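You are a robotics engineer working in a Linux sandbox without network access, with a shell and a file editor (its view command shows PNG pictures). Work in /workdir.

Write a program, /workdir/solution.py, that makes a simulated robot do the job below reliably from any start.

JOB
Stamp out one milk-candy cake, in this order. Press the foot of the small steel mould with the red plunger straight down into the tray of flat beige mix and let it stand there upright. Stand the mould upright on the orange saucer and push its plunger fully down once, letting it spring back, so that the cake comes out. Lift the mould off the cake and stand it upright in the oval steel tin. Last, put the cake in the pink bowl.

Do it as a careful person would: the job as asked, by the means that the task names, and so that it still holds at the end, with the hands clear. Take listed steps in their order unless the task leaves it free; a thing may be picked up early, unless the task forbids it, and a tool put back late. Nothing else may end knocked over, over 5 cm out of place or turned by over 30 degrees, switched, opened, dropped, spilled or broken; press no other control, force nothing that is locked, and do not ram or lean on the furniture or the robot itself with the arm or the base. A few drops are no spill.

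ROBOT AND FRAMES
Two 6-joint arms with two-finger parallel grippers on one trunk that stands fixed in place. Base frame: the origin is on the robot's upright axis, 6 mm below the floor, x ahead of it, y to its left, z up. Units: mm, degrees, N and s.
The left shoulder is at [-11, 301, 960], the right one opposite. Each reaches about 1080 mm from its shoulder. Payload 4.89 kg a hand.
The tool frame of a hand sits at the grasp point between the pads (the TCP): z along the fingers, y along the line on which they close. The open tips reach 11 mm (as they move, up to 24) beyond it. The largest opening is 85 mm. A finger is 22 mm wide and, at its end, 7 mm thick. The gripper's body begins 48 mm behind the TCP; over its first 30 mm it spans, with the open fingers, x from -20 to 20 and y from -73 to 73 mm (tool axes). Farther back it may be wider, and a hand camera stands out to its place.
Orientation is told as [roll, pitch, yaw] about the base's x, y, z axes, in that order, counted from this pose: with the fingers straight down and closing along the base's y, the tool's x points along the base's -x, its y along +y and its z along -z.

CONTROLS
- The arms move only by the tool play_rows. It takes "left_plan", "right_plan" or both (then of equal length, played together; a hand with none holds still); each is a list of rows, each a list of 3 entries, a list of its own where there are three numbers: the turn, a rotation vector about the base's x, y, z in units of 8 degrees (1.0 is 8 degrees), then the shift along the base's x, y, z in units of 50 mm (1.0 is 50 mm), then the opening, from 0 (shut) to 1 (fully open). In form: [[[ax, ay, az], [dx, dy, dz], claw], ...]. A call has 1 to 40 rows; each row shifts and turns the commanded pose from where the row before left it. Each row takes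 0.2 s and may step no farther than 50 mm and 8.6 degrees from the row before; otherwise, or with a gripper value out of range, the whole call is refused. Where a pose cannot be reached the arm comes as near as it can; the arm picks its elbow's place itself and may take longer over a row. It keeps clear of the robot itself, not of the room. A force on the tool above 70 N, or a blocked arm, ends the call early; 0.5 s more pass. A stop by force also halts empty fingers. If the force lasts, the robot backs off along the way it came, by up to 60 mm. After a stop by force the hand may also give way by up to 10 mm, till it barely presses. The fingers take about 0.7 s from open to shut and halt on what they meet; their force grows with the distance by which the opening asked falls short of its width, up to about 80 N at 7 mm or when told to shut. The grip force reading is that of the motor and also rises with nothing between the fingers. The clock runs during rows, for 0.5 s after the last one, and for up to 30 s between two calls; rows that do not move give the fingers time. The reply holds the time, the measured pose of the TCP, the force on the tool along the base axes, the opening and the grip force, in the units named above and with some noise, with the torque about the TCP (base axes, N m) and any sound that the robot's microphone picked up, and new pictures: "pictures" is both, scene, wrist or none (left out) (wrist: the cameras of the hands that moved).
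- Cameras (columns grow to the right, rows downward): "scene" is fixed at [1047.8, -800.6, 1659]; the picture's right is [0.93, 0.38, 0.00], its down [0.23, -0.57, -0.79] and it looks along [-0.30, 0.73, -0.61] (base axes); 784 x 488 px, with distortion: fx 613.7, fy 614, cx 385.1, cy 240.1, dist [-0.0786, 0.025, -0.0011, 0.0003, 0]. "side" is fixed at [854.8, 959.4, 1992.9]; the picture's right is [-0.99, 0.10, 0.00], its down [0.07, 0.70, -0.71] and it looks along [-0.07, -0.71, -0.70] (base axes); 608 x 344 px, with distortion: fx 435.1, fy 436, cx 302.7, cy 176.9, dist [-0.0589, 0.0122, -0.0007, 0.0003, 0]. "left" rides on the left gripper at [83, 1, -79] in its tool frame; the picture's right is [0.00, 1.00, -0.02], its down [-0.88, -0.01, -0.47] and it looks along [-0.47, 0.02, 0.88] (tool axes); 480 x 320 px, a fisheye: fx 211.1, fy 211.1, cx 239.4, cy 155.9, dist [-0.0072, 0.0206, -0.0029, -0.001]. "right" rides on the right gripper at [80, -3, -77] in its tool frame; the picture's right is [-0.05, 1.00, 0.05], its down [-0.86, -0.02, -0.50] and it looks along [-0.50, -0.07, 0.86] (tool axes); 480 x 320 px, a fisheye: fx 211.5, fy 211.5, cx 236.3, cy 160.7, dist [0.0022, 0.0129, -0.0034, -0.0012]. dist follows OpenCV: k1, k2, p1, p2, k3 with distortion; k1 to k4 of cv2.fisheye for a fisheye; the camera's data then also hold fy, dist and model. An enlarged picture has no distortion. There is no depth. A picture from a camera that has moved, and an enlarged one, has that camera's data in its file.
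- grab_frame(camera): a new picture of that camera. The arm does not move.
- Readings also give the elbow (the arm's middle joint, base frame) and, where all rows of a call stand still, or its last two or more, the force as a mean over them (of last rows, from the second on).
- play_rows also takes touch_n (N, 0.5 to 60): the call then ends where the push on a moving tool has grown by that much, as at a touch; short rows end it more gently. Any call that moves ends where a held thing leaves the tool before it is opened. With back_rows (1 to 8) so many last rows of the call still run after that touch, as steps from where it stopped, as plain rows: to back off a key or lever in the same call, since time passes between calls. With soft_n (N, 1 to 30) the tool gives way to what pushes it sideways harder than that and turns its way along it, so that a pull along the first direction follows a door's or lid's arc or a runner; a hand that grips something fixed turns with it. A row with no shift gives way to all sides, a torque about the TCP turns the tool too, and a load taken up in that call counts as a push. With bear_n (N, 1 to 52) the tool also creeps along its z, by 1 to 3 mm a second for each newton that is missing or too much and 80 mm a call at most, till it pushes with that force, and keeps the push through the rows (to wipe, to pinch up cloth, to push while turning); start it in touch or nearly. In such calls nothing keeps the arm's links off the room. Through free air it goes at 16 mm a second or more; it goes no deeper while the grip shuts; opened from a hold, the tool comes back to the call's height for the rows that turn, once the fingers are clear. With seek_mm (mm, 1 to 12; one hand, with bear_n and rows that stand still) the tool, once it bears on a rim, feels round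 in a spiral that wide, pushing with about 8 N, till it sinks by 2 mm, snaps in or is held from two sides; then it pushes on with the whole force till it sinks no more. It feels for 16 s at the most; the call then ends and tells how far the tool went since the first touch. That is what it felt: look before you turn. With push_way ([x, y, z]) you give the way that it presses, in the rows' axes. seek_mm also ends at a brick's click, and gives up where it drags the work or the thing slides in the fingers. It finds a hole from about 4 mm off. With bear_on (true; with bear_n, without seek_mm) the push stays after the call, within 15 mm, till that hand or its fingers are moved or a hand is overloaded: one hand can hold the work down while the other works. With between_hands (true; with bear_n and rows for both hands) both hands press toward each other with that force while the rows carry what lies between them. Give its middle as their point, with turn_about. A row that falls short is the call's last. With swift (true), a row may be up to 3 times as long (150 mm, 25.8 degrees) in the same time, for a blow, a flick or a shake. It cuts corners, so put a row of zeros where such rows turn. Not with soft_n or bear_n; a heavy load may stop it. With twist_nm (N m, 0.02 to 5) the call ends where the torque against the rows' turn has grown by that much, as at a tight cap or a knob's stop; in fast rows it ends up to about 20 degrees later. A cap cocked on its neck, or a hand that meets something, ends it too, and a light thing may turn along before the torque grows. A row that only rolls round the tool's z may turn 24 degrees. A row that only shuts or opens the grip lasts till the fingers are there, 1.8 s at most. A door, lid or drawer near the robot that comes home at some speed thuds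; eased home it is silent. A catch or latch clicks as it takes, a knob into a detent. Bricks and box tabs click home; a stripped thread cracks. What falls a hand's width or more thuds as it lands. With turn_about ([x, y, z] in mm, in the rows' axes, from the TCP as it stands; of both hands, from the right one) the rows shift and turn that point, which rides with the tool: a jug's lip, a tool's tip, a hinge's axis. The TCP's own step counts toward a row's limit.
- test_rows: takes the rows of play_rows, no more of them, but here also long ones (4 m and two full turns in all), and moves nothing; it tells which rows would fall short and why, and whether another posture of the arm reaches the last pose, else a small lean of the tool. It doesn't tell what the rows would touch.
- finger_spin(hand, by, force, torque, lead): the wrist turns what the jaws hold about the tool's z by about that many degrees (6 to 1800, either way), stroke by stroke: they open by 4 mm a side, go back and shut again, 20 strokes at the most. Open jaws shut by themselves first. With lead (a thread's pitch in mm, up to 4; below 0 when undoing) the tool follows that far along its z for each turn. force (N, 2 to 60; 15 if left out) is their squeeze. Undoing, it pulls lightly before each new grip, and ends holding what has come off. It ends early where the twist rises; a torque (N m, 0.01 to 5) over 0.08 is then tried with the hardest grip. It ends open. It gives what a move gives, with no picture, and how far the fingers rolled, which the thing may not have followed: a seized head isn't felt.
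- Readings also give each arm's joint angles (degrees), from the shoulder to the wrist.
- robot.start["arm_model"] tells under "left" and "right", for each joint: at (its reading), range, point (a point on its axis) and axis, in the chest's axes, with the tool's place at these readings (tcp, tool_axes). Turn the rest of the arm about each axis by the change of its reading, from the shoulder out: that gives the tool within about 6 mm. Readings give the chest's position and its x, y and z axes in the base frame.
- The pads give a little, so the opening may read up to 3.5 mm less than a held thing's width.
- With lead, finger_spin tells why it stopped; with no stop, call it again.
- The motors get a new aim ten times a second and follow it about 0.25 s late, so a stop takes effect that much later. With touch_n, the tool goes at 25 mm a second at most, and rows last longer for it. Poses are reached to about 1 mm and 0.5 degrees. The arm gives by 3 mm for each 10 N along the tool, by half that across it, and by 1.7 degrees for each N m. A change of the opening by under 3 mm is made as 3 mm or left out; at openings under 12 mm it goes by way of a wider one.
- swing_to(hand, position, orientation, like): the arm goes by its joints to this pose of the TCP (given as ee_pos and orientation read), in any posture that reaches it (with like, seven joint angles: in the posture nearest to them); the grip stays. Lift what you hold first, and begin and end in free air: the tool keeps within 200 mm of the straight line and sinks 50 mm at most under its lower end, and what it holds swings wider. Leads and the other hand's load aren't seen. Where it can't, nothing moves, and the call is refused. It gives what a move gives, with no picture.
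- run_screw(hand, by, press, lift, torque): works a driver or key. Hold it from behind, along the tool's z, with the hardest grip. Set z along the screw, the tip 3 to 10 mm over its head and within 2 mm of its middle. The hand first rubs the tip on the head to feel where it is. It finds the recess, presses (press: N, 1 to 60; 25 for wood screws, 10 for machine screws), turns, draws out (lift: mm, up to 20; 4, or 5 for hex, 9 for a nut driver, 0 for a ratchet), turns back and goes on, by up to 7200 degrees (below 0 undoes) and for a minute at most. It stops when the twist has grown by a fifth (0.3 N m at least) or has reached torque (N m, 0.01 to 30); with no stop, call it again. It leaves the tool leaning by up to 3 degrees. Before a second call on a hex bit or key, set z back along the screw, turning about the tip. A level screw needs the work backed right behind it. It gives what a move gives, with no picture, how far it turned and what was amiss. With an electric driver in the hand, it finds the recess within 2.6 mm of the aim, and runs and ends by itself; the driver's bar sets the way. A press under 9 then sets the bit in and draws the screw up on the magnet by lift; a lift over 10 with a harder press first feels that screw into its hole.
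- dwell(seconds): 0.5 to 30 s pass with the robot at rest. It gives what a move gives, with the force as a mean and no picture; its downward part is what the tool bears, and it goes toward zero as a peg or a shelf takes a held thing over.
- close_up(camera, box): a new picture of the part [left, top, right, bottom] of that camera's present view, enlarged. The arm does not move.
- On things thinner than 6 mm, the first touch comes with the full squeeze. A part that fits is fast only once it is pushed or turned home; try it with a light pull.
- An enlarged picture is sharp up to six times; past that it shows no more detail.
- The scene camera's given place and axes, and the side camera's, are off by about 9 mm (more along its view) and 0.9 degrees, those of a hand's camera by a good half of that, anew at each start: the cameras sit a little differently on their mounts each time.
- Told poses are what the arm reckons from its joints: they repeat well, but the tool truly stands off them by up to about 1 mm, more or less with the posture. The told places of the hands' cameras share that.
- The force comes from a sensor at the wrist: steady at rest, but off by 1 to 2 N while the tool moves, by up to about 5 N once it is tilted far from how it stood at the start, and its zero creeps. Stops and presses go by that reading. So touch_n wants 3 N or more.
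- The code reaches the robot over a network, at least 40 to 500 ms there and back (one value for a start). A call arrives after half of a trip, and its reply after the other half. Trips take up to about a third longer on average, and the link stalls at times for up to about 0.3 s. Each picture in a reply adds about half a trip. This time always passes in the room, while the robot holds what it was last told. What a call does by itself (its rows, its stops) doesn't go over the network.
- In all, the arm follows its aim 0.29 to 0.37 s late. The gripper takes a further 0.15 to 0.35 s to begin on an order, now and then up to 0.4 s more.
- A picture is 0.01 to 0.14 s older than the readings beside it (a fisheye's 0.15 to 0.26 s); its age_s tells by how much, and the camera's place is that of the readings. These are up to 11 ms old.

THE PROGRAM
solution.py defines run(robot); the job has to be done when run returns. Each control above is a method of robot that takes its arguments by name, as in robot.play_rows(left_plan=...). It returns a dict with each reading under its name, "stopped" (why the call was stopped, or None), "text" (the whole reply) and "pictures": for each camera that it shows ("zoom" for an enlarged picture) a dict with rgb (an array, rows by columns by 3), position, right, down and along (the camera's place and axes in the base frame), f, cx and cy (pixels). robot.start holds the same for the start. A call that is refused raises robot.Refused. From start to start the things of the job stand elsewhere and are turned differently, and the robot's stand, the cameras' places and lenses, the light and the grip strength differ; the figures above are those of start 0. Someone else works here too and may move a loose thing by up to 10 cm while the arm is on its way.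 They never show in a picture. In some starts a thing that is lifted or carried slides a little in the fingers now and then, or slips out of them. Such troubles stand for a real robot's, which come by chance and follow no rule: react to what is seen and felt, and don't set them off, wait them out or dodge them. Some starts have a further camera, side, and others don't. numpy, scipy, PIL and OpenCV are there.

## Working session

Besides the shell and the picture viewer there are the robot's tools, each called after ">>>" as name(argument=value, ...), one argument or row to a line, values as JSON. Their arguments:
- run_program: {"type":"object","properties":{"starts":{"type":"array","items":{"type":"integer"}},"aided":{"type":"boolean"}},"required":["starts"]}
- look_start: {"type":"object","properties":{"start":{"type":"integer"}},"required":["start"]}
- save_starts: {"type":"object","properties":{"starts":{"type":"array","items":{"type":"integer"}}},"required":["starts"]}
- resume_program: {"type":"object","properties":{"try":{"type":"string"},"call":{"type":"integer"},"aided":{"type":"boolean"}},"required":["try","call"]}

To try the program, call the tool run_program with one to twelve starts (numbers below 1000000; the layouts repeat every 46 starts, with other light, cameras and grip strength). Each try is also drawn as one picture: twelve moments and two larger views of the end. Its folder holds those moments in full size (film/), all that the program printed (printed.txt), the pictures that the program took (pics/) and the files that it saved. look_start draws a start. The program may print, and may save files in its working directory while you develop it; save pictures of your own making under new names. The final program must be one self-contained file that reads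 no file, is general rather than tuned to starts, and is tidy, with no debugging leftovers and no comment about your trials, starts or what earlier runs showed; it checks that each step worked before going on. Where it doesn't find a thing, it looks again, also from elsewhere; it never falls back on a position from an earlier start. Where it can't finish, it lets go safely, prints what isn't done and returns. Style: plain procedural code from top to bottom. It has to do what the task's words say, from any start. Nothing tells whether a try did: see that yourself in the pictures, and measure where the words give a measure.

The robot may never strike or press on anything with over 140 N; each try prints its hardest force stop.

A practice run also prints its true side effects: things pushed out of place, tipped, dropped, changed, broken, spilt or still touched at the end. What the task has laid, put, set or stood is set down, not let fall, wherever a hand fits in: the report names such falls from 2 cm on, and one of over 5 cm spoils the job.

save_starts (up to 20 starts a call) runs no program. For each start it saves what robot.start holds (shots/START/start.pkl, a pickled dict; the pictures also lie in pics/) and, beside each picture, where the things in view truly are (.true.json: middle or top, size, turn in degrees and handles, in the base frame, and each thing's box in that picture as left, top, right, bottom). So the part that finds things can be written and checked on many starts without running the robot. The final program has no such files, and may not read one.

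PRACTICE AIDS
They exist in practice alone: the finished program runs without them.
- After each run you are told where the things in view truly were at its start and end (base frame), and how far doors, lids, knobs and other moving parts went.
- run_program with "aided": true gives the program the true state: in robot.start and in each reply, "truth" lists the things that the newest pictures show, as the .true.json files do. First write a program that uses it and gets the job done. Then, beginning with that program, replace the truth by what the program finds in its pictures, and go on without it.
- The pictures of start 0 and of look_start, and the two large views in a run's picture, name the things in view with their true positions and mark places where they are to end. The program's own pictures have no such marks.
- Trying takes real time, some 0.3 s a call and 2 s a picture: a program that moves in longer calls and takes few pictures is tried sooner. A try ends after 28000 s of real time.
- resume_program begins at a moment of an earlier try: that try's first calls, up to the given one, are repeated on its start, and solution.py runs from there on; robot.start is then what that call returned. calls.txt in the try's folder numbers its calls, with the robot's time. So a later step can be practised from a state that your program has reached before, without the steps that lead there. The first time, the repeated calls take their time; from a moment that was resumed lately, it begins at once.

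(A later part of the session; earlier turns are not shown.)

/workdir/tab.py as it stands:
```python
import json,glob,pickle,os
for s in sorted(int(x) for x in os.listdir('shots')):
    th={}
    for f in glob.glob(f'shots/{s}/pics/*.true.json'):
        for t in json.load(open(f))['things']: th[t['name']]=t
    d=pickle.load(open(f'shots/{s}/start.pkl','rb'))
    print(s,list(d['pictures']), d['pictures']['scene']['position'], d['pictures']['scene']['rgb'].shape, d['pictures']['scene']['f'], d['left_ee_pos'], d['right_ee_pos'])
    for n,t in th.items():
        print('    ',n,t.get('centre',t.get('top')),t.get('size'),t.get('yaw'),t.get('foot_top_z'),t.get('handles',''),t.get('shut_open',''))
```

View /tmp/m0.png

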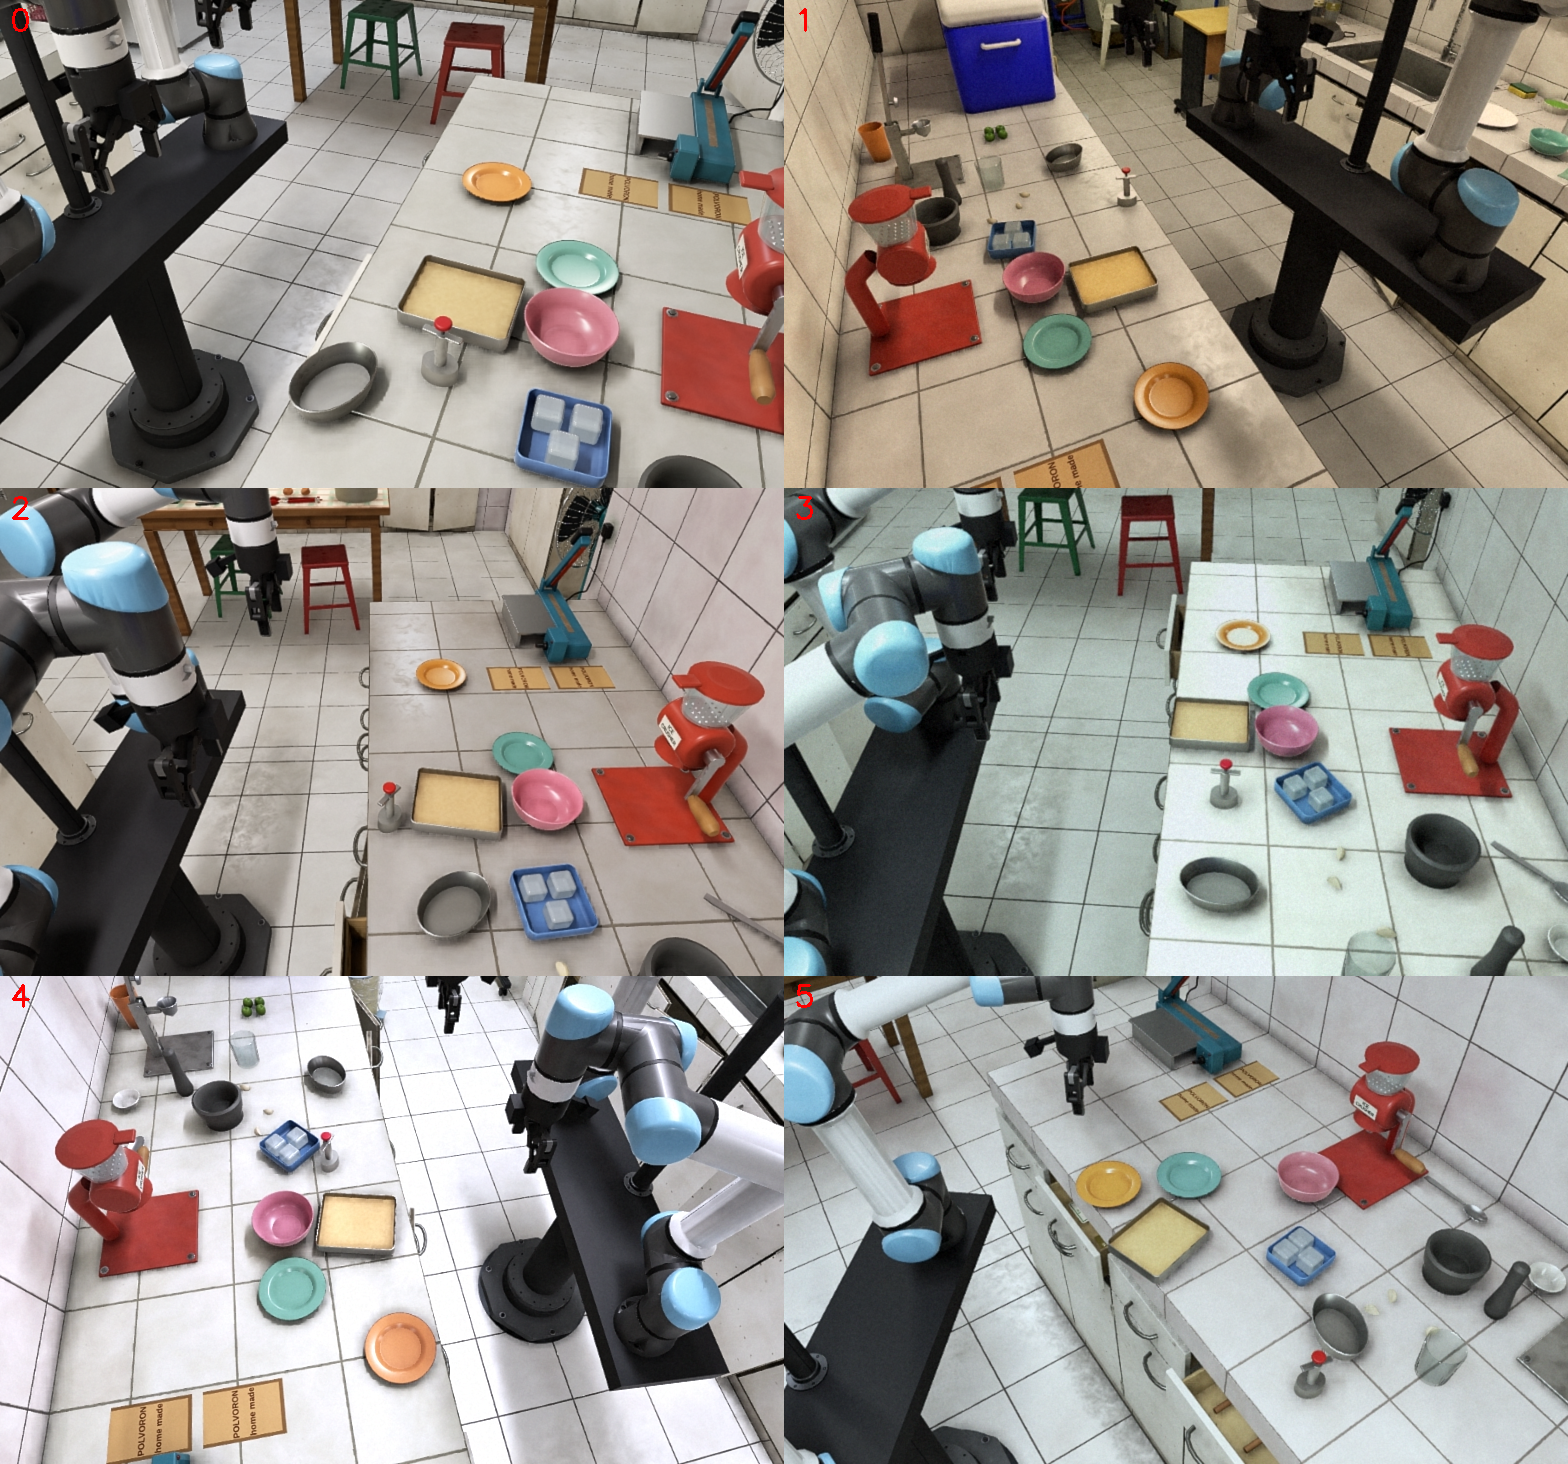

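```bash
cd /workdir; ls; python3 - <<'E'
import cv2,numpy as np
ims=[]
for s in (8,16,19,21,22,23):
    im=cv2.imread(f'shots/{s}/pics/000_scene.png')
    cv2.putText(im,str(s),(10,30),0,1,(0,0,255),2)
    ims.append(im)
cv2.imwrite(f'/tmp/m.png',np.vstack([np.hstack(ims[i:i+2]) for i in (0,2,4)]))
E
```

```text
pics
shots
start0
tab.py
tab2.py
```

View /tmp/m.png

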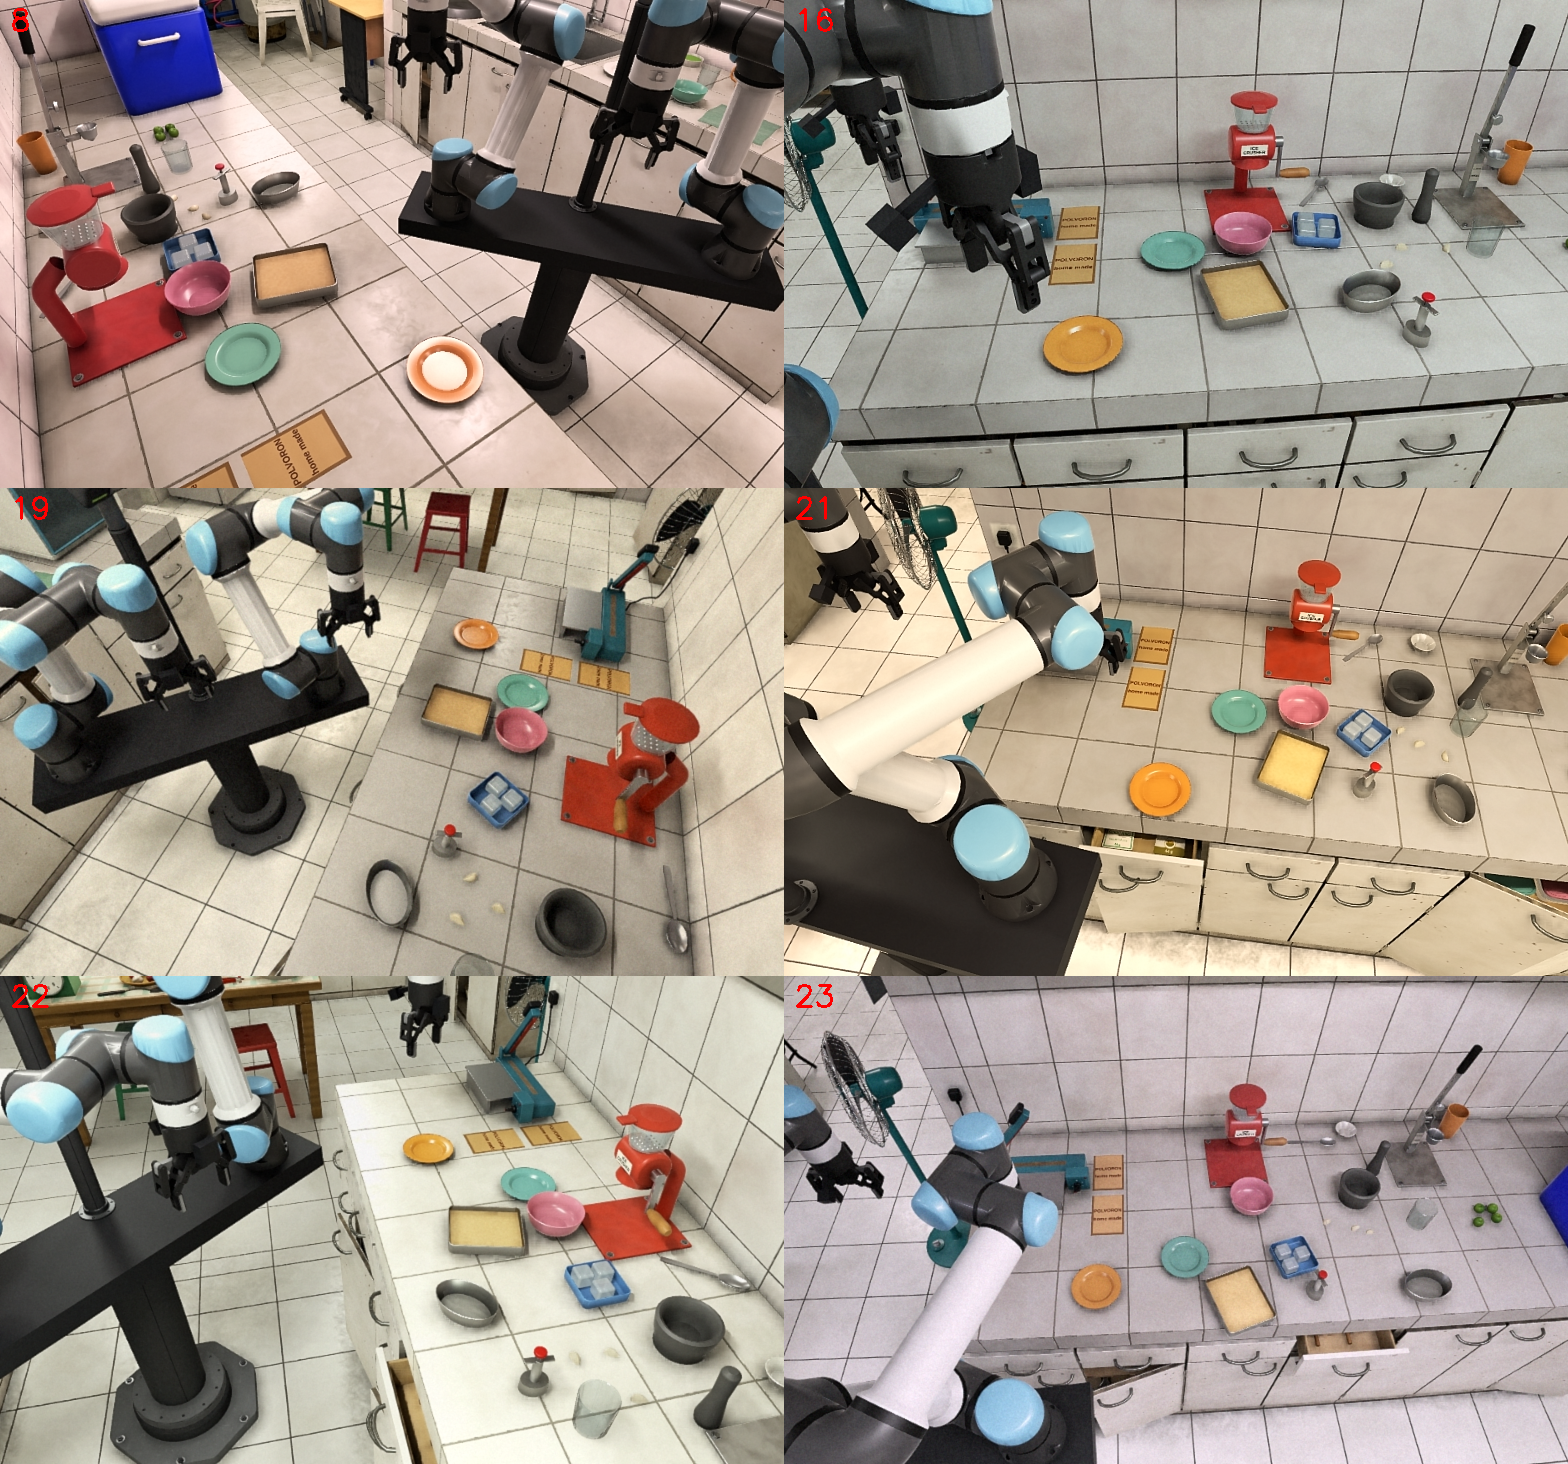

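```bash
mkdir -p /workdir/dev; cd /workdir; cat > dev/base.py <<'E'
import numpy as np, cv2, pickle
from scipy.spatial.transform import Rotation as Rot
R0 = np.diag([-1.0, 1.0, -1.0])
S = {}
def note(r):
    S['r'] = r
    if 'truth' in r: S['truth'] = r['truth']
    return r
def pose(h):
    r = S['r']
    return np.array(r[h + '_ee_pos'], float), Rot.from_euler('xyz', r[h + '_orientation'], degrees=True).as_matrix() @ R0
def frame(heading, tilt=0.0, flip=False):
    R = Rot.from_euler('yz', [-tilt, heading], degrees=True).as_matrix() @ R0
    return R @ np.diag([-1.0, -1.0, 1.0]) if flip else R
def rows_to(p0, Ra, p1, Rb, claw, step=45.0, turn=8.0):
    rv = Rot.from_matrix(Rb @ Ra.T).as_rotvec(degrees=True)
    d = np.asarray(p1, float) - p0
    n = max(1, int(np.ceil(max(np.linalg.norm(d) / step, np.linalg.norm(rv) / turn))))
    return [[list(rv / n / 8), list(d / n / 50), claw]] * n
def move(robot, h, p, R=None, claw=None, step=45.0, **kw):
    p0, Ra = pose(h)
    if R is None: R = Ra
    if claw is not None: S[h] = claw
    rows = rows_to(p0, Ra, p, R, S.get(h, 1.0), step)
    for i in range(0, len(rows), 40):
        r = note(robot.play_rows(**{h + '_plan': rows[i:i + 40]}, **kw))
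        if r['stopped']: break
    show(h, 'move')
    return r
def grip(robot, h, w, n=3):
    S[h] = w / 85.0
    r = note(robot.play_rows(**{h + '_plan': [[[0, 0, 0], [0, 0, 0], S[h]]] * n}))
    show(h, 'grip %.1f' % w)
    return r
def show(h, tag):
    r = S['r']
    print(tag, 't', r['time'], r[h + '_ee_pos'], r[h + '_orientation'], 'F', r[h + '_force'], 'T', r[h+'_torque'], 'w', r[h + '_gripper_width'], 'gf', r[h + '_gripper_force'], r['stopped'])
def things(t):
    t = t['things'] if isinstance(t, dict) else t
    return {x['name']: x for x in t}
def project(c, P):
    P = np.atleast_2d(P) - c['position']
    x, y, z = P @ c['right'], P @ c['down'], P @ c['along']
    m = c.get('model')
    if m == 'fisheye':
        r = np.hypot(x, y) + 1e-9; th = np.arctan2(r, z); k = c['dist']
        d = th * (1 + k[0] * th**2 + k[1] * th**4 + k[2] * th**6 + k[3] * th**8)
        u, v = d * x / r, d * y / r
    else:
        u, v = x / z, y / z
        if m == 'radial':
            k1, k2, p1, p2, k3 = c['dist']; r2 = u * u + v * v; g = 1 + k1 * r2 + k2 * r2**2 + k3 * r2**3
            u, v = u * g + 2 * p1 * u * v + p2 * (r2 + 2 * u * u), v * g + p1 * (r2 + 2 * v * v) + 2 * p2 * u * v
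    return np.stack([c['cx'] + c['f'] * u, c['cy'] + c.get('fy', c['f']) * v], -1)
def zoom(robot, cam, c, P, rad):
    u = project(c, P)[0]; r = rad * c['f'] / np.linalg.norm(np.array(P) - c['position'])
    H, W = c['rgb'].shape[:2]
    box = [int(max(0, u[0] - r)), int(max(0, u[1] - r)), int(min(W, u[0] + r)), int(min(H, u[1] + r))]
    try:
        z = robot.close_up(camera=cam, box=box)
    except robot.Refused as e:
        print('refused', e); return None
    return z
E
cat > dev/e1.py <<'E'
def run(robot):
    note(robot.start)
    print(robot.start['truth'])
    T = things(robot.start['truth'])
    m = np.array(T['polvoron mould']['centre'])
    P = robot.start['pictures']
    z = zoom(robot, 'scene', P['scene'], m + [0, 0, 10], 80)
    print(z['text']); print(z.keys()); print({k: (v if k != 'rgb' else v.shape) for k, v in z['pictures']['zoom'].items()})
    h = 'right'
    move(robot, h, m + [-170, 0, 200], frame(0, 0))
    move(robot, h, m + [-170, 0, 200], frame(-90, 0))
    print(S['r']['right_joint angles'])
    for c in ('scene', 'side'):
        zoom(robot, c, P[c], pose(h)[0] + [0, 0, 100], 180)
    move(robot, h, m + [-170, 0, 200], frame(20, 0, True))
    print(S['r']['right_joint angles'])
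    for c in ('scene', 'side'):
        zoom(robot, c, P[c], pose(h)[0] + [0, 0, 100], 180)
    r = move(robot, h, m + [-90, -33, 70], frame(20, 60, True), pictures='both')
    print(r['text'])
    z = zoom(robot, h, r['pictures'][h], m + [0, 0, 10], 80)
    print(z['text']); print({k: (v if k != 'rgb' else v.shape) for k, v in z['pictures']['zoom'].items()})
    for c in ('scene', 'side'):
        zoom(robot, c, P[c], pose(h)[0] + [-30, 0, 50], 220)
    t = robot.test_rows(right_plan=[[[0, 0, 0], [8, 0, 0], 1]])
    print(t)
E
cat dev/base.py dev/e1.py > solution.py
```

```text
(no output)
```

>>> run_program(
  starts=[0],
  aided=true,
)

```text
start 0: the program ran to its end; ended at 12 s after 13 calls; force stops 0; side effects: none; picture: runs/003_start0/film.png
truly, at the start (base frame, mm): polvoron mould middle [887.0, -245.0, 973.0], turned 172.0 degrees; polvoron mix top [878.0, -102.0, 947.0], turned -180.0 degrees; saucer middle [842.0, 261.0, 938.0], turned 79.0 degrees; mould plunger middle [887.0, -245.0, 1038.0], slid to -0.0 (shut 0.0, open 13.0); oval flan tin middle [758.0, -330.0, 947.0], turned -111.0 degrees; melamine bowl middle [1050.0, -121.0, 958.0], turned -169.0 degrees
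truly, at the end (base frame, mm): polvoron mould middle [887.0, -245.0, 973.0], turned 172.0 degrees; polvoron mix top [878.0, -102.0, 947.0], turned -180.0 degrees; saucer middle [842.0, 261.0, 938.0], turned 79.0 degrees; mould plunger middle [887.0, -245.0, 1038.0], slid to -0.0 (shut 0.0, open 13.0); oval flan tin middle [758.0, -330.0, 947.0], turned -111.0 degrees; melamine bowl middle [1050.0, -121.0, 958.0], turned -169.0 degrees; tray of polvoron mix middle [878.0, -102.0, 944.0], turned -180.0 degrees; ice block middle [1050.0, -273.0, 951.0], turned -177.0 degrees; garlic clove middle [1006.0, -443.0, 936.0], turned -93.0 degrees; ice block middle [1078.0, -321.0, 951.0], turned -177.0 degrees; ice tub middle [1077.0, -295.0, 944.0], turned -177.0 degrees; garlic clove middle [1053.0, -427.0, 935.0], turned -100.0 degrees; ice block middle [1100.0, -270.0, 951.0], turned -177.0 degrees; bowl cabinet right drawer middle [880.0, -393.0, 717.0], slid to 0.0 (shut 0.0, open 345.0); garlic clove middle [1088.0, -500.0, 936.0], turned 32.0 degrees; bowl cabinet left drawer middle [801.0, -58.0, 717.0], slid to 63.3 (shut 0.0, open 345.0)
truly, parts that move: mould plunger slides from 0 (shut) to 13 (open) mm: -0 at the start, -0 to -0 on the way, -0 at the end; bowl cabinet right drawer slides from 0 (shut) to 345 (open) mm: 0 at the start, 0 to 0 on the way, 0 at the end; bowl cabinet left drawer slides from 0 (shut) to 345 (open) mm: 63.3 at the start, 63.3 to 63.3 on the way, 63.3 at the end
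mm and 0.0 degrees; no clear posture reaches the last pose from here)', 'truth': [{'name': 'polvoron mould', 'centre': [887.0, -245.0, 973.0], 'size': [59.0, 43.0, 90.0], 'yaw': 172.0, 'tilt': 0, 'foot_top_z': [928.0, 1018.0]}, {'name': 'polvoron mix', 'top': [878.0, -102.0, 947.0], 'size': [127.0, 105.0], 'yaw': -180.0}, {'name': 'saucer', 'centre': [842.0, 261.0, 938.0], 'size': [143.0, 143.0, 18.0], 'yaw': 79.0, 'tilt': 0, 'foot_top_z': [928.0, 947.0]}, {'name': 'mould plunger', 'centre': [887.0, -245.0, 1038.0], 'handles': [[887.0, -245.0, 1042.0]], 'moves': 'slides', 'axis': [0.0, 0.0, -1.0], 'now': -0.0, 'shut_open': [0.0, 13.0]}, {'name': 'oval flan tin', 'centre': [758.0, -330.0, 947.0], 'size': [144.0, 94.0, 38.0], 'yaw': -111.0, 'tilt': 0, 'foot_top_z': [928.0, 966.0]}, {'name': 'melamine bowl', 'centre': [1050.0, -121.0, 958.0], 'size': [139.0, 136.0, 59.0], 'yaw': -169.0, 'tilt': 0, 'foot_top_z': [928.0, 987.0]}, {'name': 'tray of polvoron mix', 'centre': [878.0, -102.0, 944.0], 'size': [179.0, 148.0, 32.0], 'yaw': -180.0, 'tilt': 0, 'foot_top_z': [928.0, 960.0]}, {'name': 'ice block', 'centre': [1050.0, -273.0, 951.0], 'size': [39.0, 39.0, 37.0], 'yaw': -177.0, 'tilt': 0, 'foot_top_z': [932.0, 970.0]}, {'name': 'garlic clove', 'centre': [1006.0, -443.0, 936.0], 'size': [29.0, 17.0, 14.0], 'yaw': -93.0, 'tilt': 0, 'foot_top_z': [928.0, 943.0]}, {'name': 'ice block', 'centre': [1078.0, -321.0, 951.0], 'size': [39.0, 39.0, 37.0], 'yaw': -177.0, 'tilt': 0, 'foot_top_z': [932.0, 970.0]}, {'name': 'ice tub', 'centre': [1077.0, -295.0, 944.0], 'size': [114.0, 114.0, 30.0], 'yaw': -177.0, 'tilt': 0, 'foot_top_z': [928.0, 959.0]}, {'name': 'garlic clove', 'centre': [1053.0, -427.0, 935.0], 'size': [32.0, 17.0, 14.0], 'yaw': -100.0, 'tilt': 0, 'foot_top_z': [928.0, 942.0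]}, {'name': 'ice block', 'centre': [1100.0, -270.0, 951.0], 'size': [39.0, 39.0, 37.0], 'yaw': -177.0, 'tilt': 0, 'foot_top_z': [932.0, 970.0]}, {'name': 'bowl cabinet right drawer', 'centre': [880.0, -393.0, 717.0], 'handles': [[668.0, -402.0, 736.0]], 'moves': 'slides', 'axis': [-1.0, -0.04, 0.0], 'now': 0.0, 'shut_open': [0.0, 345.0]}, {'name': 'garlic clove', 'centre': [1088.0, -500.0, 936.0], 'size': [31.0, 16.0, 16.0], 'yaw': 32.0, 'tilt': 0, 'foot_top_z': [928.0, 944.0]}, {'name': 'bowl cabinet left drawer', 'centre': [801.0, -58.0, 717.0], 'handles': [[590.0, -68.0, 736.0]], 'moves': 'slides', 'axis': [-1.0, -0.04, 0.0], 'now': 63.3, 'shut_open': [0.0, 345.0]}], 'pictures': {}}
```

```bash
cd /workdir; ls runs runs/003_start0 runs/003_start0/pics; cut -c1-600 runs/003_start0/printed.txt | tail -n +2; cat runs/003_start0/calls.txt | cut -c1-200
cat > dev/mont.py <<'E'
import sys,cv2,numpy as np
def mont(files,out,cols=3,size=500,labels=None):
    ims=[]
    for i,f in enumerate(files):
        im=cv2.imread(f) if isinstance(f,str) else f
        s=size/max(im.shape[:2]); im=cv2.resize(im,None,fx=s,fy=s,interpolation=cv2.INTER_AREA if s<1 else cv2.INTER_CUBIC)
        lab=labels[i] if labels else (f.split('/')[-1][:-4] if isinstance(f,str) else str(i))
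        cv2.putText(im,lab,(4,14),0,0.45,(255,0,0),1)
        ims.append(im)
    h=max(i.shape[0] for i in ims); w=max(i.shape[1] for i in ims)
    rows=(len(ims)+cols-1)//cols
    o=np.zeros((rows*h,cols*w,3),np.uint8)
    for i,im in enumerate(ims): o[i//cols*h:i//cols*h+im.shape[0],i%cols*w:i%cols*w+im.shape[1]]=im
    cv2.imwrite(out,o)
if __name__=='__main__': mont(sys.argv[3:],'/tmp/m.png',int(sys.argv[1]),int(sys.argv[2]))
E
python3 dev/mont.py 3 480 runs/003_start0/pics/*zoom*.png runs/003_start0/pics/*[1-9]*right.png
```

```text
runs:
003_start0

runs/003_start0:
calls.txt
film
film.png
pics
printed.txt
solution.py

runs/003_start0/pics:
000_left.json
000_left.png
000_right.json
000_right.png
000_scene.json
000_scene.png
000_side.json
000_side.png
001_zoom.json
001_zoom.png
005_zoom.json
005_zoom.png
006_zoom.json
006_zoom.png
008_zoom.json
008_zoom.png
009_zoom.json
009_zoom.png
010_right.json
010_right.png
010_scene.json
010_scene.png
011_zoom.json
011_zoom.png
012_zoom.json
012_zoom.png
013_zoom.json
013_zoom.png
4.37 times; it has an f, cx and cy of its own
dict_keys(['stopped', 'text', '4.37 times; it has an f, cx and cy of its own', 'truth', 'pictures'])
{'position': array([1047.8, -800.6, 1659. ]), 'right': array([0.927 , 0.3751, 0.    ]), 'down': array([ 0.229 , -0.5659, -0.792 ]), 'along': array([-0.2971,  0.7342, -0.6105]), 'f': 2683.2, 'cx': 209.3, 'cy': -323.4, 'age_s': 0.096, 'rgb': (488, 784, 3)}
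move t 2.1 [716.9, -244.3, 1172.4] [-0.1, 0.1, 0.0] F [0.1, -0.2, -0.4] T [0.01, 0.0, 0.0] w 85.1 gf 0.1 None
move t 5.3 [716.7, -246.2, 1172.9] [-0.1, 0.0, -90.0] F [0.6, -0.2, 0.1] T [0.04, 0.08, 0.0] w 85.1 gf 0.1 None
[3.5, 25.2, 0.0, 54.5, 79.5, 90.0, 93.5]
move t 8.2 [716.4, -245.3, 1172.9] [0.1, -0.2, -160.1] F [0.4, 0.0, 0.0] T [-0.01, 0.04, 0.0] w 85.1 gf 0.0 None
[3.6, 25.2, 0.0, 54.4, 79.5, 90.1, 163.7]
move t 10.8 [797.0, -278.2, 1043.5] [0.2, 60.2, -160.1] F [-1.3, 0.5, 1.3] T [-0.02, 0.01, -0.06] w 85.1 gf 0.1 None
time: 10.8
left_ee_pos: [381.0, 72.2, 1260.5]
left_orientation: [0.1, 0.0, -0.1]
left_force: [-0.4, -0.5, 0.0]
left_torque: [0.07, -0.07, -0.01]
left_gripper_width: 85.1
left_gripper_force: 0.0
left_joint angles: [30.9, -2.7, 0.0, 75.1, 72.4, 90.0, 30.8]
left_elbow: [38.9, 424.1, 1385.1]
right_ee_pos: [797.0, -278.2, 1043.5]
right_orientation: [0.2, 60.2, -160.1]
right_force: [-1.3, 0.5, 1.3]
right_torque: [-0.02, 0.01, -0.06]
right_gripper_width: 85.1
right_gripper_force: 0.1
right_joint angles: [-6.7, 25.5, 0.0, 106.8, 189.8, 67.3, 166.0]
right_elbow: [243.0, -435.0, 1342.9]
right joints allow a turn about the tool's z of: [10.0, -340.0]
chest position: [0.3, 0.0, 960.2]
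chest axes: [[1.0, 0.0, -0.0001], [0.0, 1.0, 0.0], [0.0001, 0.0, 1.0]]
2.53 times; it has an f, cx and cy of its own
{'position': array([ 770.2, -283.6, 1150.8]), 'right': array([ 0.3522, -0.9335, -0.0678]), 'down': array([-0.8222, -0.274 , -0.4989]), 'along': array([ 0.4471,  0.2315, -0.864 ]), 'f': 535.7, 'cx': 186.8, 'cy': 318.2, 'age_s': 0.224, 'rgb': (480, 480, 3)}
{'stopped': None, 'text': 'right hand would fall short: row 1 (row 1: joint 3 at its end (1 is at the shoulder); short by 71.0 mm and 0.0 degrees; no clear posture reaches the last pose from here)', 'right hand would fall short': 'row 1 (row 1: joint 3 at its end (1 is at the shoulder); short by 71.0 mm and 0.0 degrees; no clear posture reaches the last pose from here)', 'truth': [{'name': 'polvoron mould', 'centre': [887.0, -245.0, 973.0], 'size': [59.0, 43.0, 90.0], 'yaw': 172.0, 'tilt': 0, 'foot_top_z': [928.0, 1018.0]}, {'name': 'polvoron mix', 'top': [878.0, -102.0, 947.0], 'size': [127.0
1 0.1 s close_up
2 2.1 s play_rows
3 5.3 s play_rows
4 5.4 s close_up
5 5.5 s close_up
6 8.2 s play_rows
7 8.3 s close_up
8 8.4 s close_up
9 10.8 s play_rows
10 11.0 s close_up
11 11.2 s close_up
12 11.3 s close_up
13 11.4 s test_rows
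```

View /tmp/m.png

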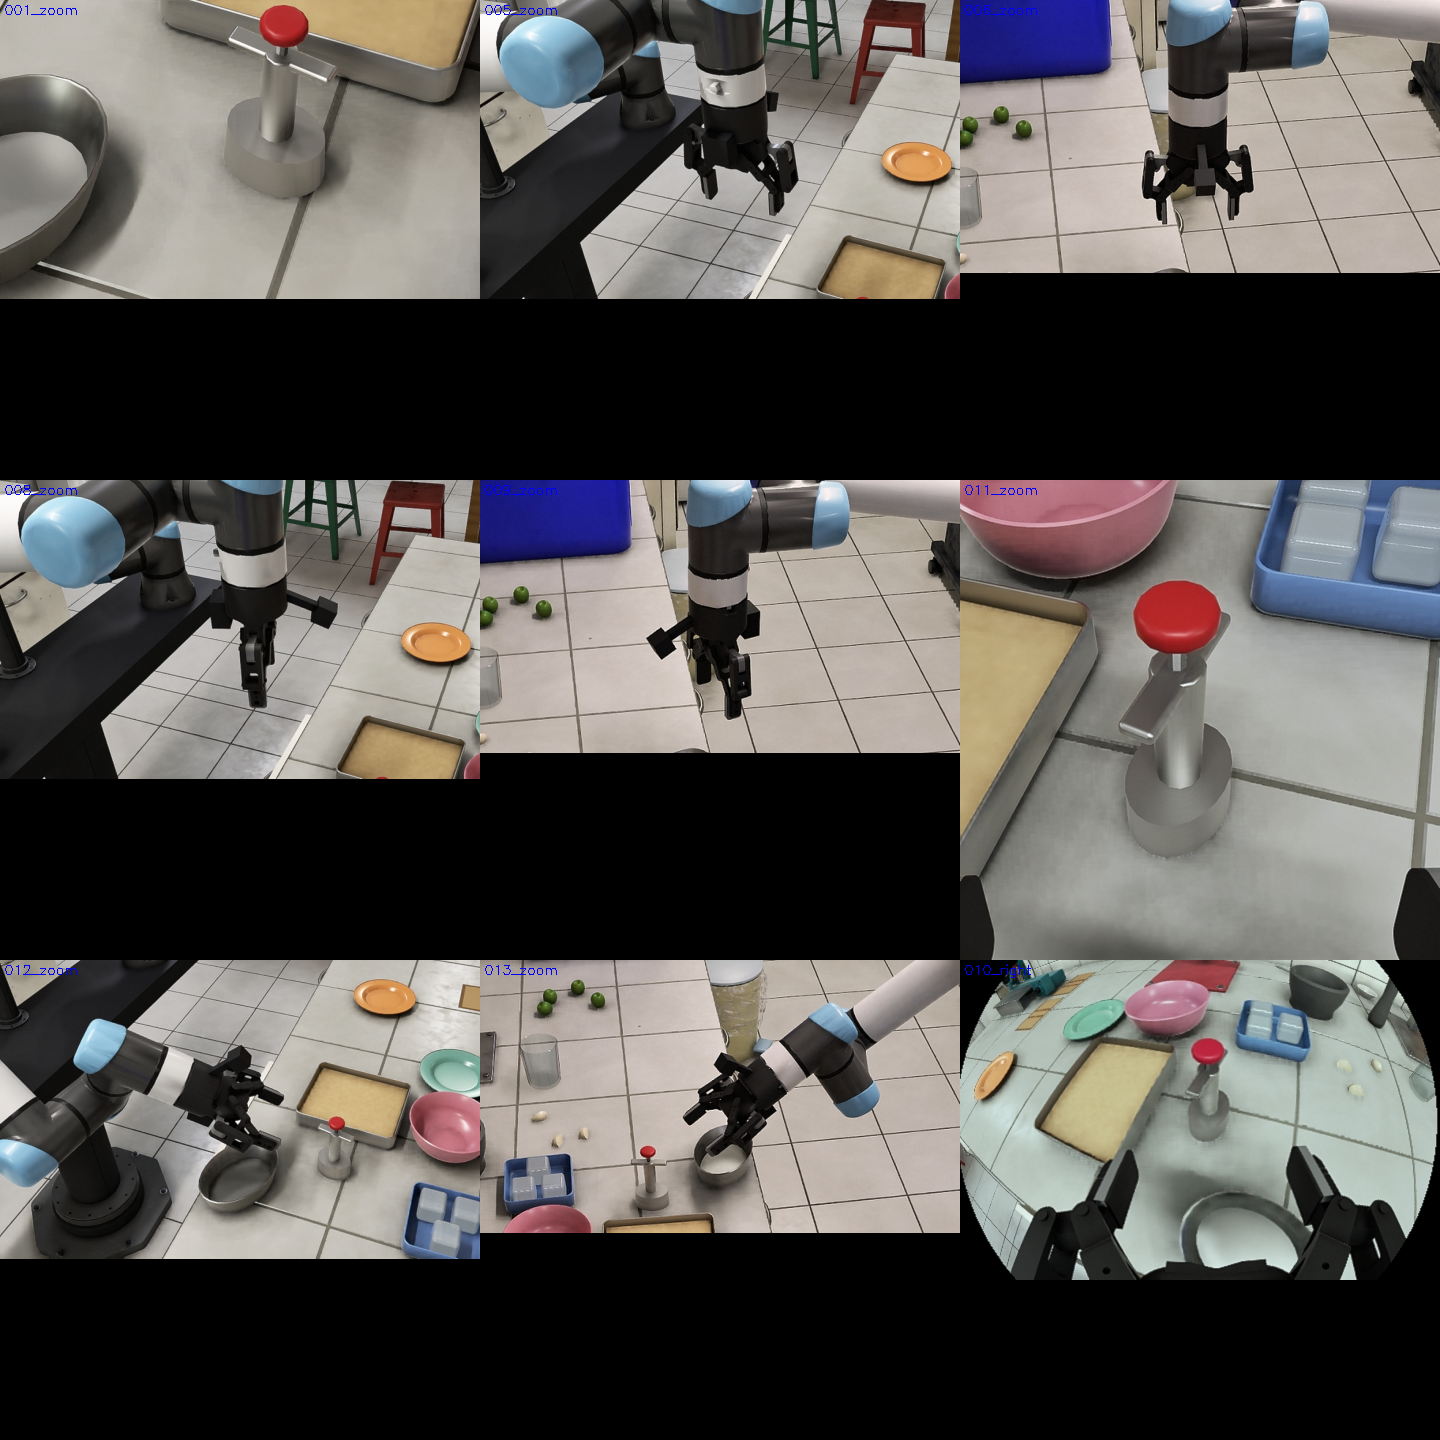

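```bash
cd /workdir; cat >> dev/base.py <<'E'
SIDE = {'right': 1.0, 'left': -1.0}
def ik(h, p, R):
    s = SIDE[h]; B = np.array([60.0, -420.0 * s, 960.0]); z = R[:, 2]
    W = p - 242.0 * z - B
    phi = np.arctan2(W[1], W[0]) - s * np.arcsin(134.0 / np.hypot(W[0], W[1]))
    e = np.array([np.cos(phi), np.sin(phi), 0]); n = np.array([-e[1], e[0], 0])
    a = np.cross(z, n); a /= np.linalg.norm(a)
    V = W - 100 * a
    L = np.hypot(V @ e, V[2])
    q7 = s * np.degrees(np.arctan2(np.cross(-a, R[:, 0]) @ z, -a @ R[:, 0]))
    return np.degrees(phi), L, q7
def radial(h, p):
    return np.degrees(np.arctan2(p[1] + 420 * SIDE[h], p[0] - 60))
E
python3 - <<'E'
import sys; sys.path.insert(0,'/workdir/dev')
from base import *
for s in (0,8,16,19,23):
    d=pickle.load(open(f'/workdir/shots/{s}/start.pkl','rb')); note(d)
    for h in ('left','right'):
        q=d[h+'_joint angles']
        print(h,np.round(ik(h,*pose(h)),1),q,round(np.sqrt(425**2+392**2+2*425*392*np.cos(np.radians(q[3]))),1),d['chest position'],d['arm_model'][h]['point'][0],d[h+'_orientation'])
print(ik('right',np.array([797.0, -278.2, 1043.5]),frame(20,60,True)),np.sqrt(425**2+392**2+2*425*392*np.cos(np.radians(106.8))))
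E
python3 tab.py | grep -A9 '^24 '
cat > dev/e2.py <<'E'
def tr(robot, tag):
    r = robot.grab_frame(camera='scene')
    T = things(r['truth'])
    print('  ', tag, [(n, t.get('centre', t.get('top')), t.get('yaw'), t.get('tilt'), t.get('now'), t.get('foot_top_z'), t.get('size')) for n, t in T.items() if 'polvoron' in n or 'plunger' in n])
    return T
def run(robot):
    note(robot.start)
    T = things(robot.start['truth']); P = robot.start['pictures']
    m = np.array(T['polvoron mould']['centre']); z0 = T['polvoron mould']['foot_top_z'][0]; k = T['polvoron mould']['size'][2] / 90
    h = 'right'; t = 45
    yaw = T['polvoron mould']['yaw']
    hd = radial(h, m) + 15
    print('yaw', yaw, 'hd', hd)
    R = frame(hd, t, True)
    move(robot, h, [550, -250, z0 + 300], frame(-70, 0))
    move(robot, h, [550, -250, z0 + 300], frame(hd, 0, True))
    gz = 22 * k + 19
    g = np.array([m[0], m[1], z0 + gz]) - 11 * R[:, 2]
    move(robot, h, g - 90 * R[:, 2], R)
    move(robot, h, g, R, touch_n=6)
    zoom(robot, 'scene', P['scene'], m, 80); zoom(robot, 'side', P['side'], m, 80)
    grip(robot, h, 30); grip(robot, h, 0)
    zoom(robot, 'scene', P['scene'], m, 80); zoom(robot, 'side', P['side'], m, 80)
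    robot.close_up(camera=h, box=[120, 0, 360, 320])
    move(robot, h, g + [0, 0, 90], R)
    note(robot.dwell(seconds=1)); show(h, 'lifted'); tr(robot, 'lifted')
    x = np.array(T['polvoron mix']['top'])
    R = frame(radial(h, x) + 12, t, True)
    g = x + [0, 0, gz] - 11 * R[:, 2]
    move(robot, h, g + [0, 0, 70], R)
    move(robot, h, g + [0, 0, 6], R)
    for d in range(-4, 22, 2):
        r = note(robot.play_rows(right_plan=[[[0, 0, 0], [0, 0, -2 / 50], 0]] + [[[0, 0, 0], [0, 0, 0], 0]] * 3)); show(h, 'press %d' % d)
        if r['right_force'][2] > 35: break
    tr(robot, 'pressed')
    zoom(robot, 'scene', P['scene'], x + [0, 0, 30], 100)
    move(robot, h, pose(h)[0] + [0, 0, 5], R)
    grip(robot, h, 85)
    tr(robot, 'released')
    zoom(robot, 'scene', P['scene'], x + [0, 0, 30], 100)
    note(robot.dwell(seconds=2))
    tr(robot, 'stood')
    grip(robot, h, 30); grip(robot, h, 0)
    move(robot, h, pose(h)[0] + [0, 0, 90], R)
    note(robot.dwell(seconds=1)); show(h, 'lifted'); tr(robot, 'lifted')
    zoom(robot, 'scene', P['scene'], x + [0, 0, 60], 120)
    x = np.array(T['saucer']['centre'])
    R = frame(radial(h, x) + 8, t, True)
    g = x + [0, 0, gz] - 11 * R[:, 2]
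    move(robot, h, g + [0, 0, 80], R)
    move(robot, h, g + [0, 0, 10], R)
    move(robot, h, g + [0, 0, -10], R, step=2, touch_n=4)
    grip(robot, h, 85)
    T = tr(robot, 'on saucer')
    move(robot, h, g - 90 * R[:, 2], R)
    zoom(robot, 'scene', P['scene'], x + [0, 0, 30], 100)
    kn = np.array(T['mould plunger']['handles'][0])
    g = kn - 24 * R[:, 2] + 11 * R[:, 0]
    move(robot, h, pose(h)[0] + [0, 0, 60], R, claw=0)
    move(robot, h, g + [0, 0, 20], R)
    move(robot, h, g + [0, 0, 6], R)
    for d in range(-4, 26, 2):
        r = note(robot.play_rows(right_plan=[[[0, 0, 0], [0, 0, -2 / 50], 0]] + [[[0, 0, 0], [0, 0, 0], 0]] * 3)); show(h, 'push %d' % d)
        print('     ', things(r['truth']).get('mould plunger', {}).get('now'), things(r['truth']).get('polvoron mould', {}).get('tilt'))
        if r['right_force'][2] > 30: break
    tr(robot, 'pushed')
    zoom(robot, 'scene', P['scene'], x + [0, 0, 50], 100)
    move(robot, h, g + [0, 0, 30], R)
    tr(robot, 'back')
    zoom(robot, 'scene', P['scene'], x + [0, 0, 50], 100)
E
cat dev/base.py dev/e2.py > solution.py
```

```text
left [-30.9 647.9  30.8] [30.9, -2.6, 0.0, 75.1, 72.4, 90.0, 30.8] 648.0 [0.2, 0.0, 960.2] [60.0, 420.0, 0.0] [0.1, 0.0, -0.1]
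right [ -3.1 594.8  -3.1] [-3.1, -10.7, 0.0, 86.7, 76.0, 90.0, -3.1] 594.5 [0.2, 0.0, 960.2] [60.0, -420.0, 0.0] [0.0, 0.0, 0.0]
left [-40.3 685.9  40.4] [40.3, 8.7, 0.0, 65.8, 74.6, 90.0, 40.3] 686.2 [-0.1, 0.2, 959.9] [60.0, 420.0, 0.0] [0.0, -0.1, 0.1]
right [-32.2 616.2 -32.3] [-32.3, -24.7, 0.0, 82.2, 57.5, 90.0, -32.4] 616.0 [-0.1, 0.2, 959.9] [60.0, -420.0, 0.0] [0.0, 0.0, 0.1]
left [-37.5 663.9  37.6] [37.5, 17.5, 0.0, 71.3, 88.7, 90.0, 37.5] 664.2 [0.2, -0.1, 960.0] [60.0, 420.0, 0.0] [0.0, 0.0, 0.1]
right [-45.7 550.7 -45.7] [-45.8, -19.1, 0.0, 95.4, 76.3, 90.1, -45.8] 550.4 [0.2, -0.1, 960.0] [60.0, -420.0, 0.0] [-0.1, 0.1, 0.0]
left [ 27.8 570.3 -27.8] [-27.7, -25.9, 0.0, 91.6, 65.6, 90.0, -27.7] 570.1 [-0.0, 0.0, 959.8] [60.0, 420.0, 0.0] [-0.1, 0.1, 0.0]
right [ 40.9 693.1  40.9] [40.9, 9.6, 0.0, 64.0, 73.6, 90.0, 40.9] 693.1 [-0.0, 0.0, 959.8] [60.0, -420.0, 0.0] [0.0, 0.0, 0.0]
left [-34.  698.9  34. ] [34.0, 27.5, 0.0, 62.4, 89.9, 90.0, 34.0] 699.0 [-0.0, -0.1, 960.0] [60.0, 420.0, 0.0] [0.0, 0.0, 0.0]
right [-28.3 456.  -28.3] [-28.4, -24.5, 0.0, 112.2, 87.7, 90.0, -28.4] 456.5 [-0.0, -0.1, 960.0] [60.0, -420.0, 0.0] [0.0, 0.0, 0.0]
(np.float64(-6.846435944090968), np.float64(488.6263430910735), np.float64(165.79794780932406)) 487.8356334444032
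24 ['scene', 'right', 'left', 'side'] [ 678.2 -618.4 1629.3] (488, 784, 3) 443.0 [511.8, 228.8, 1104.0] [534.1, -171.5, 1103.7]
     polvoron mould [670.0, -171.0, 851.0] [52.0, 38.0, 79.0] 67.0 [811.0, 890.0]  
     polvoron mix [653.0, 98.0, 827.0] [112.0, 93.0] -180.0 None  
     saucer [797.0, 225.0, 820.0] [139.0, 139.0, 18.0] -180.0 [811.0, 829.0]  
     mould plunger [670.0, -171.0, 907.0] None None None [[670.0, -171.0, 911.0]] [0.0, 11.0]
     oval flan tin [720.0, -288.0, 828.0] [127.0, 83.0, 33.0] 131.0 [811.0, 844.0]  
     melamine bowl [797.0, 72.0, 837.0] [123.0, 120.0, 52.0] -166.0 [811.0, 863.0]  
     tray of polvoron mix [653.0, 98.0, 825.0] [159.0, 131.0, 28.0] -180.0 [811.0, 839.0]  
     ice block [810.0, -138.0, 831.0] [35.0, 35.0, 32.0] -132.0 [815.0, 846.0]  
     ice tub [793.0, -124.0, 825.0] [96.0, 96.0, 29.0] -132.0 [811.0, 840.0]  
```

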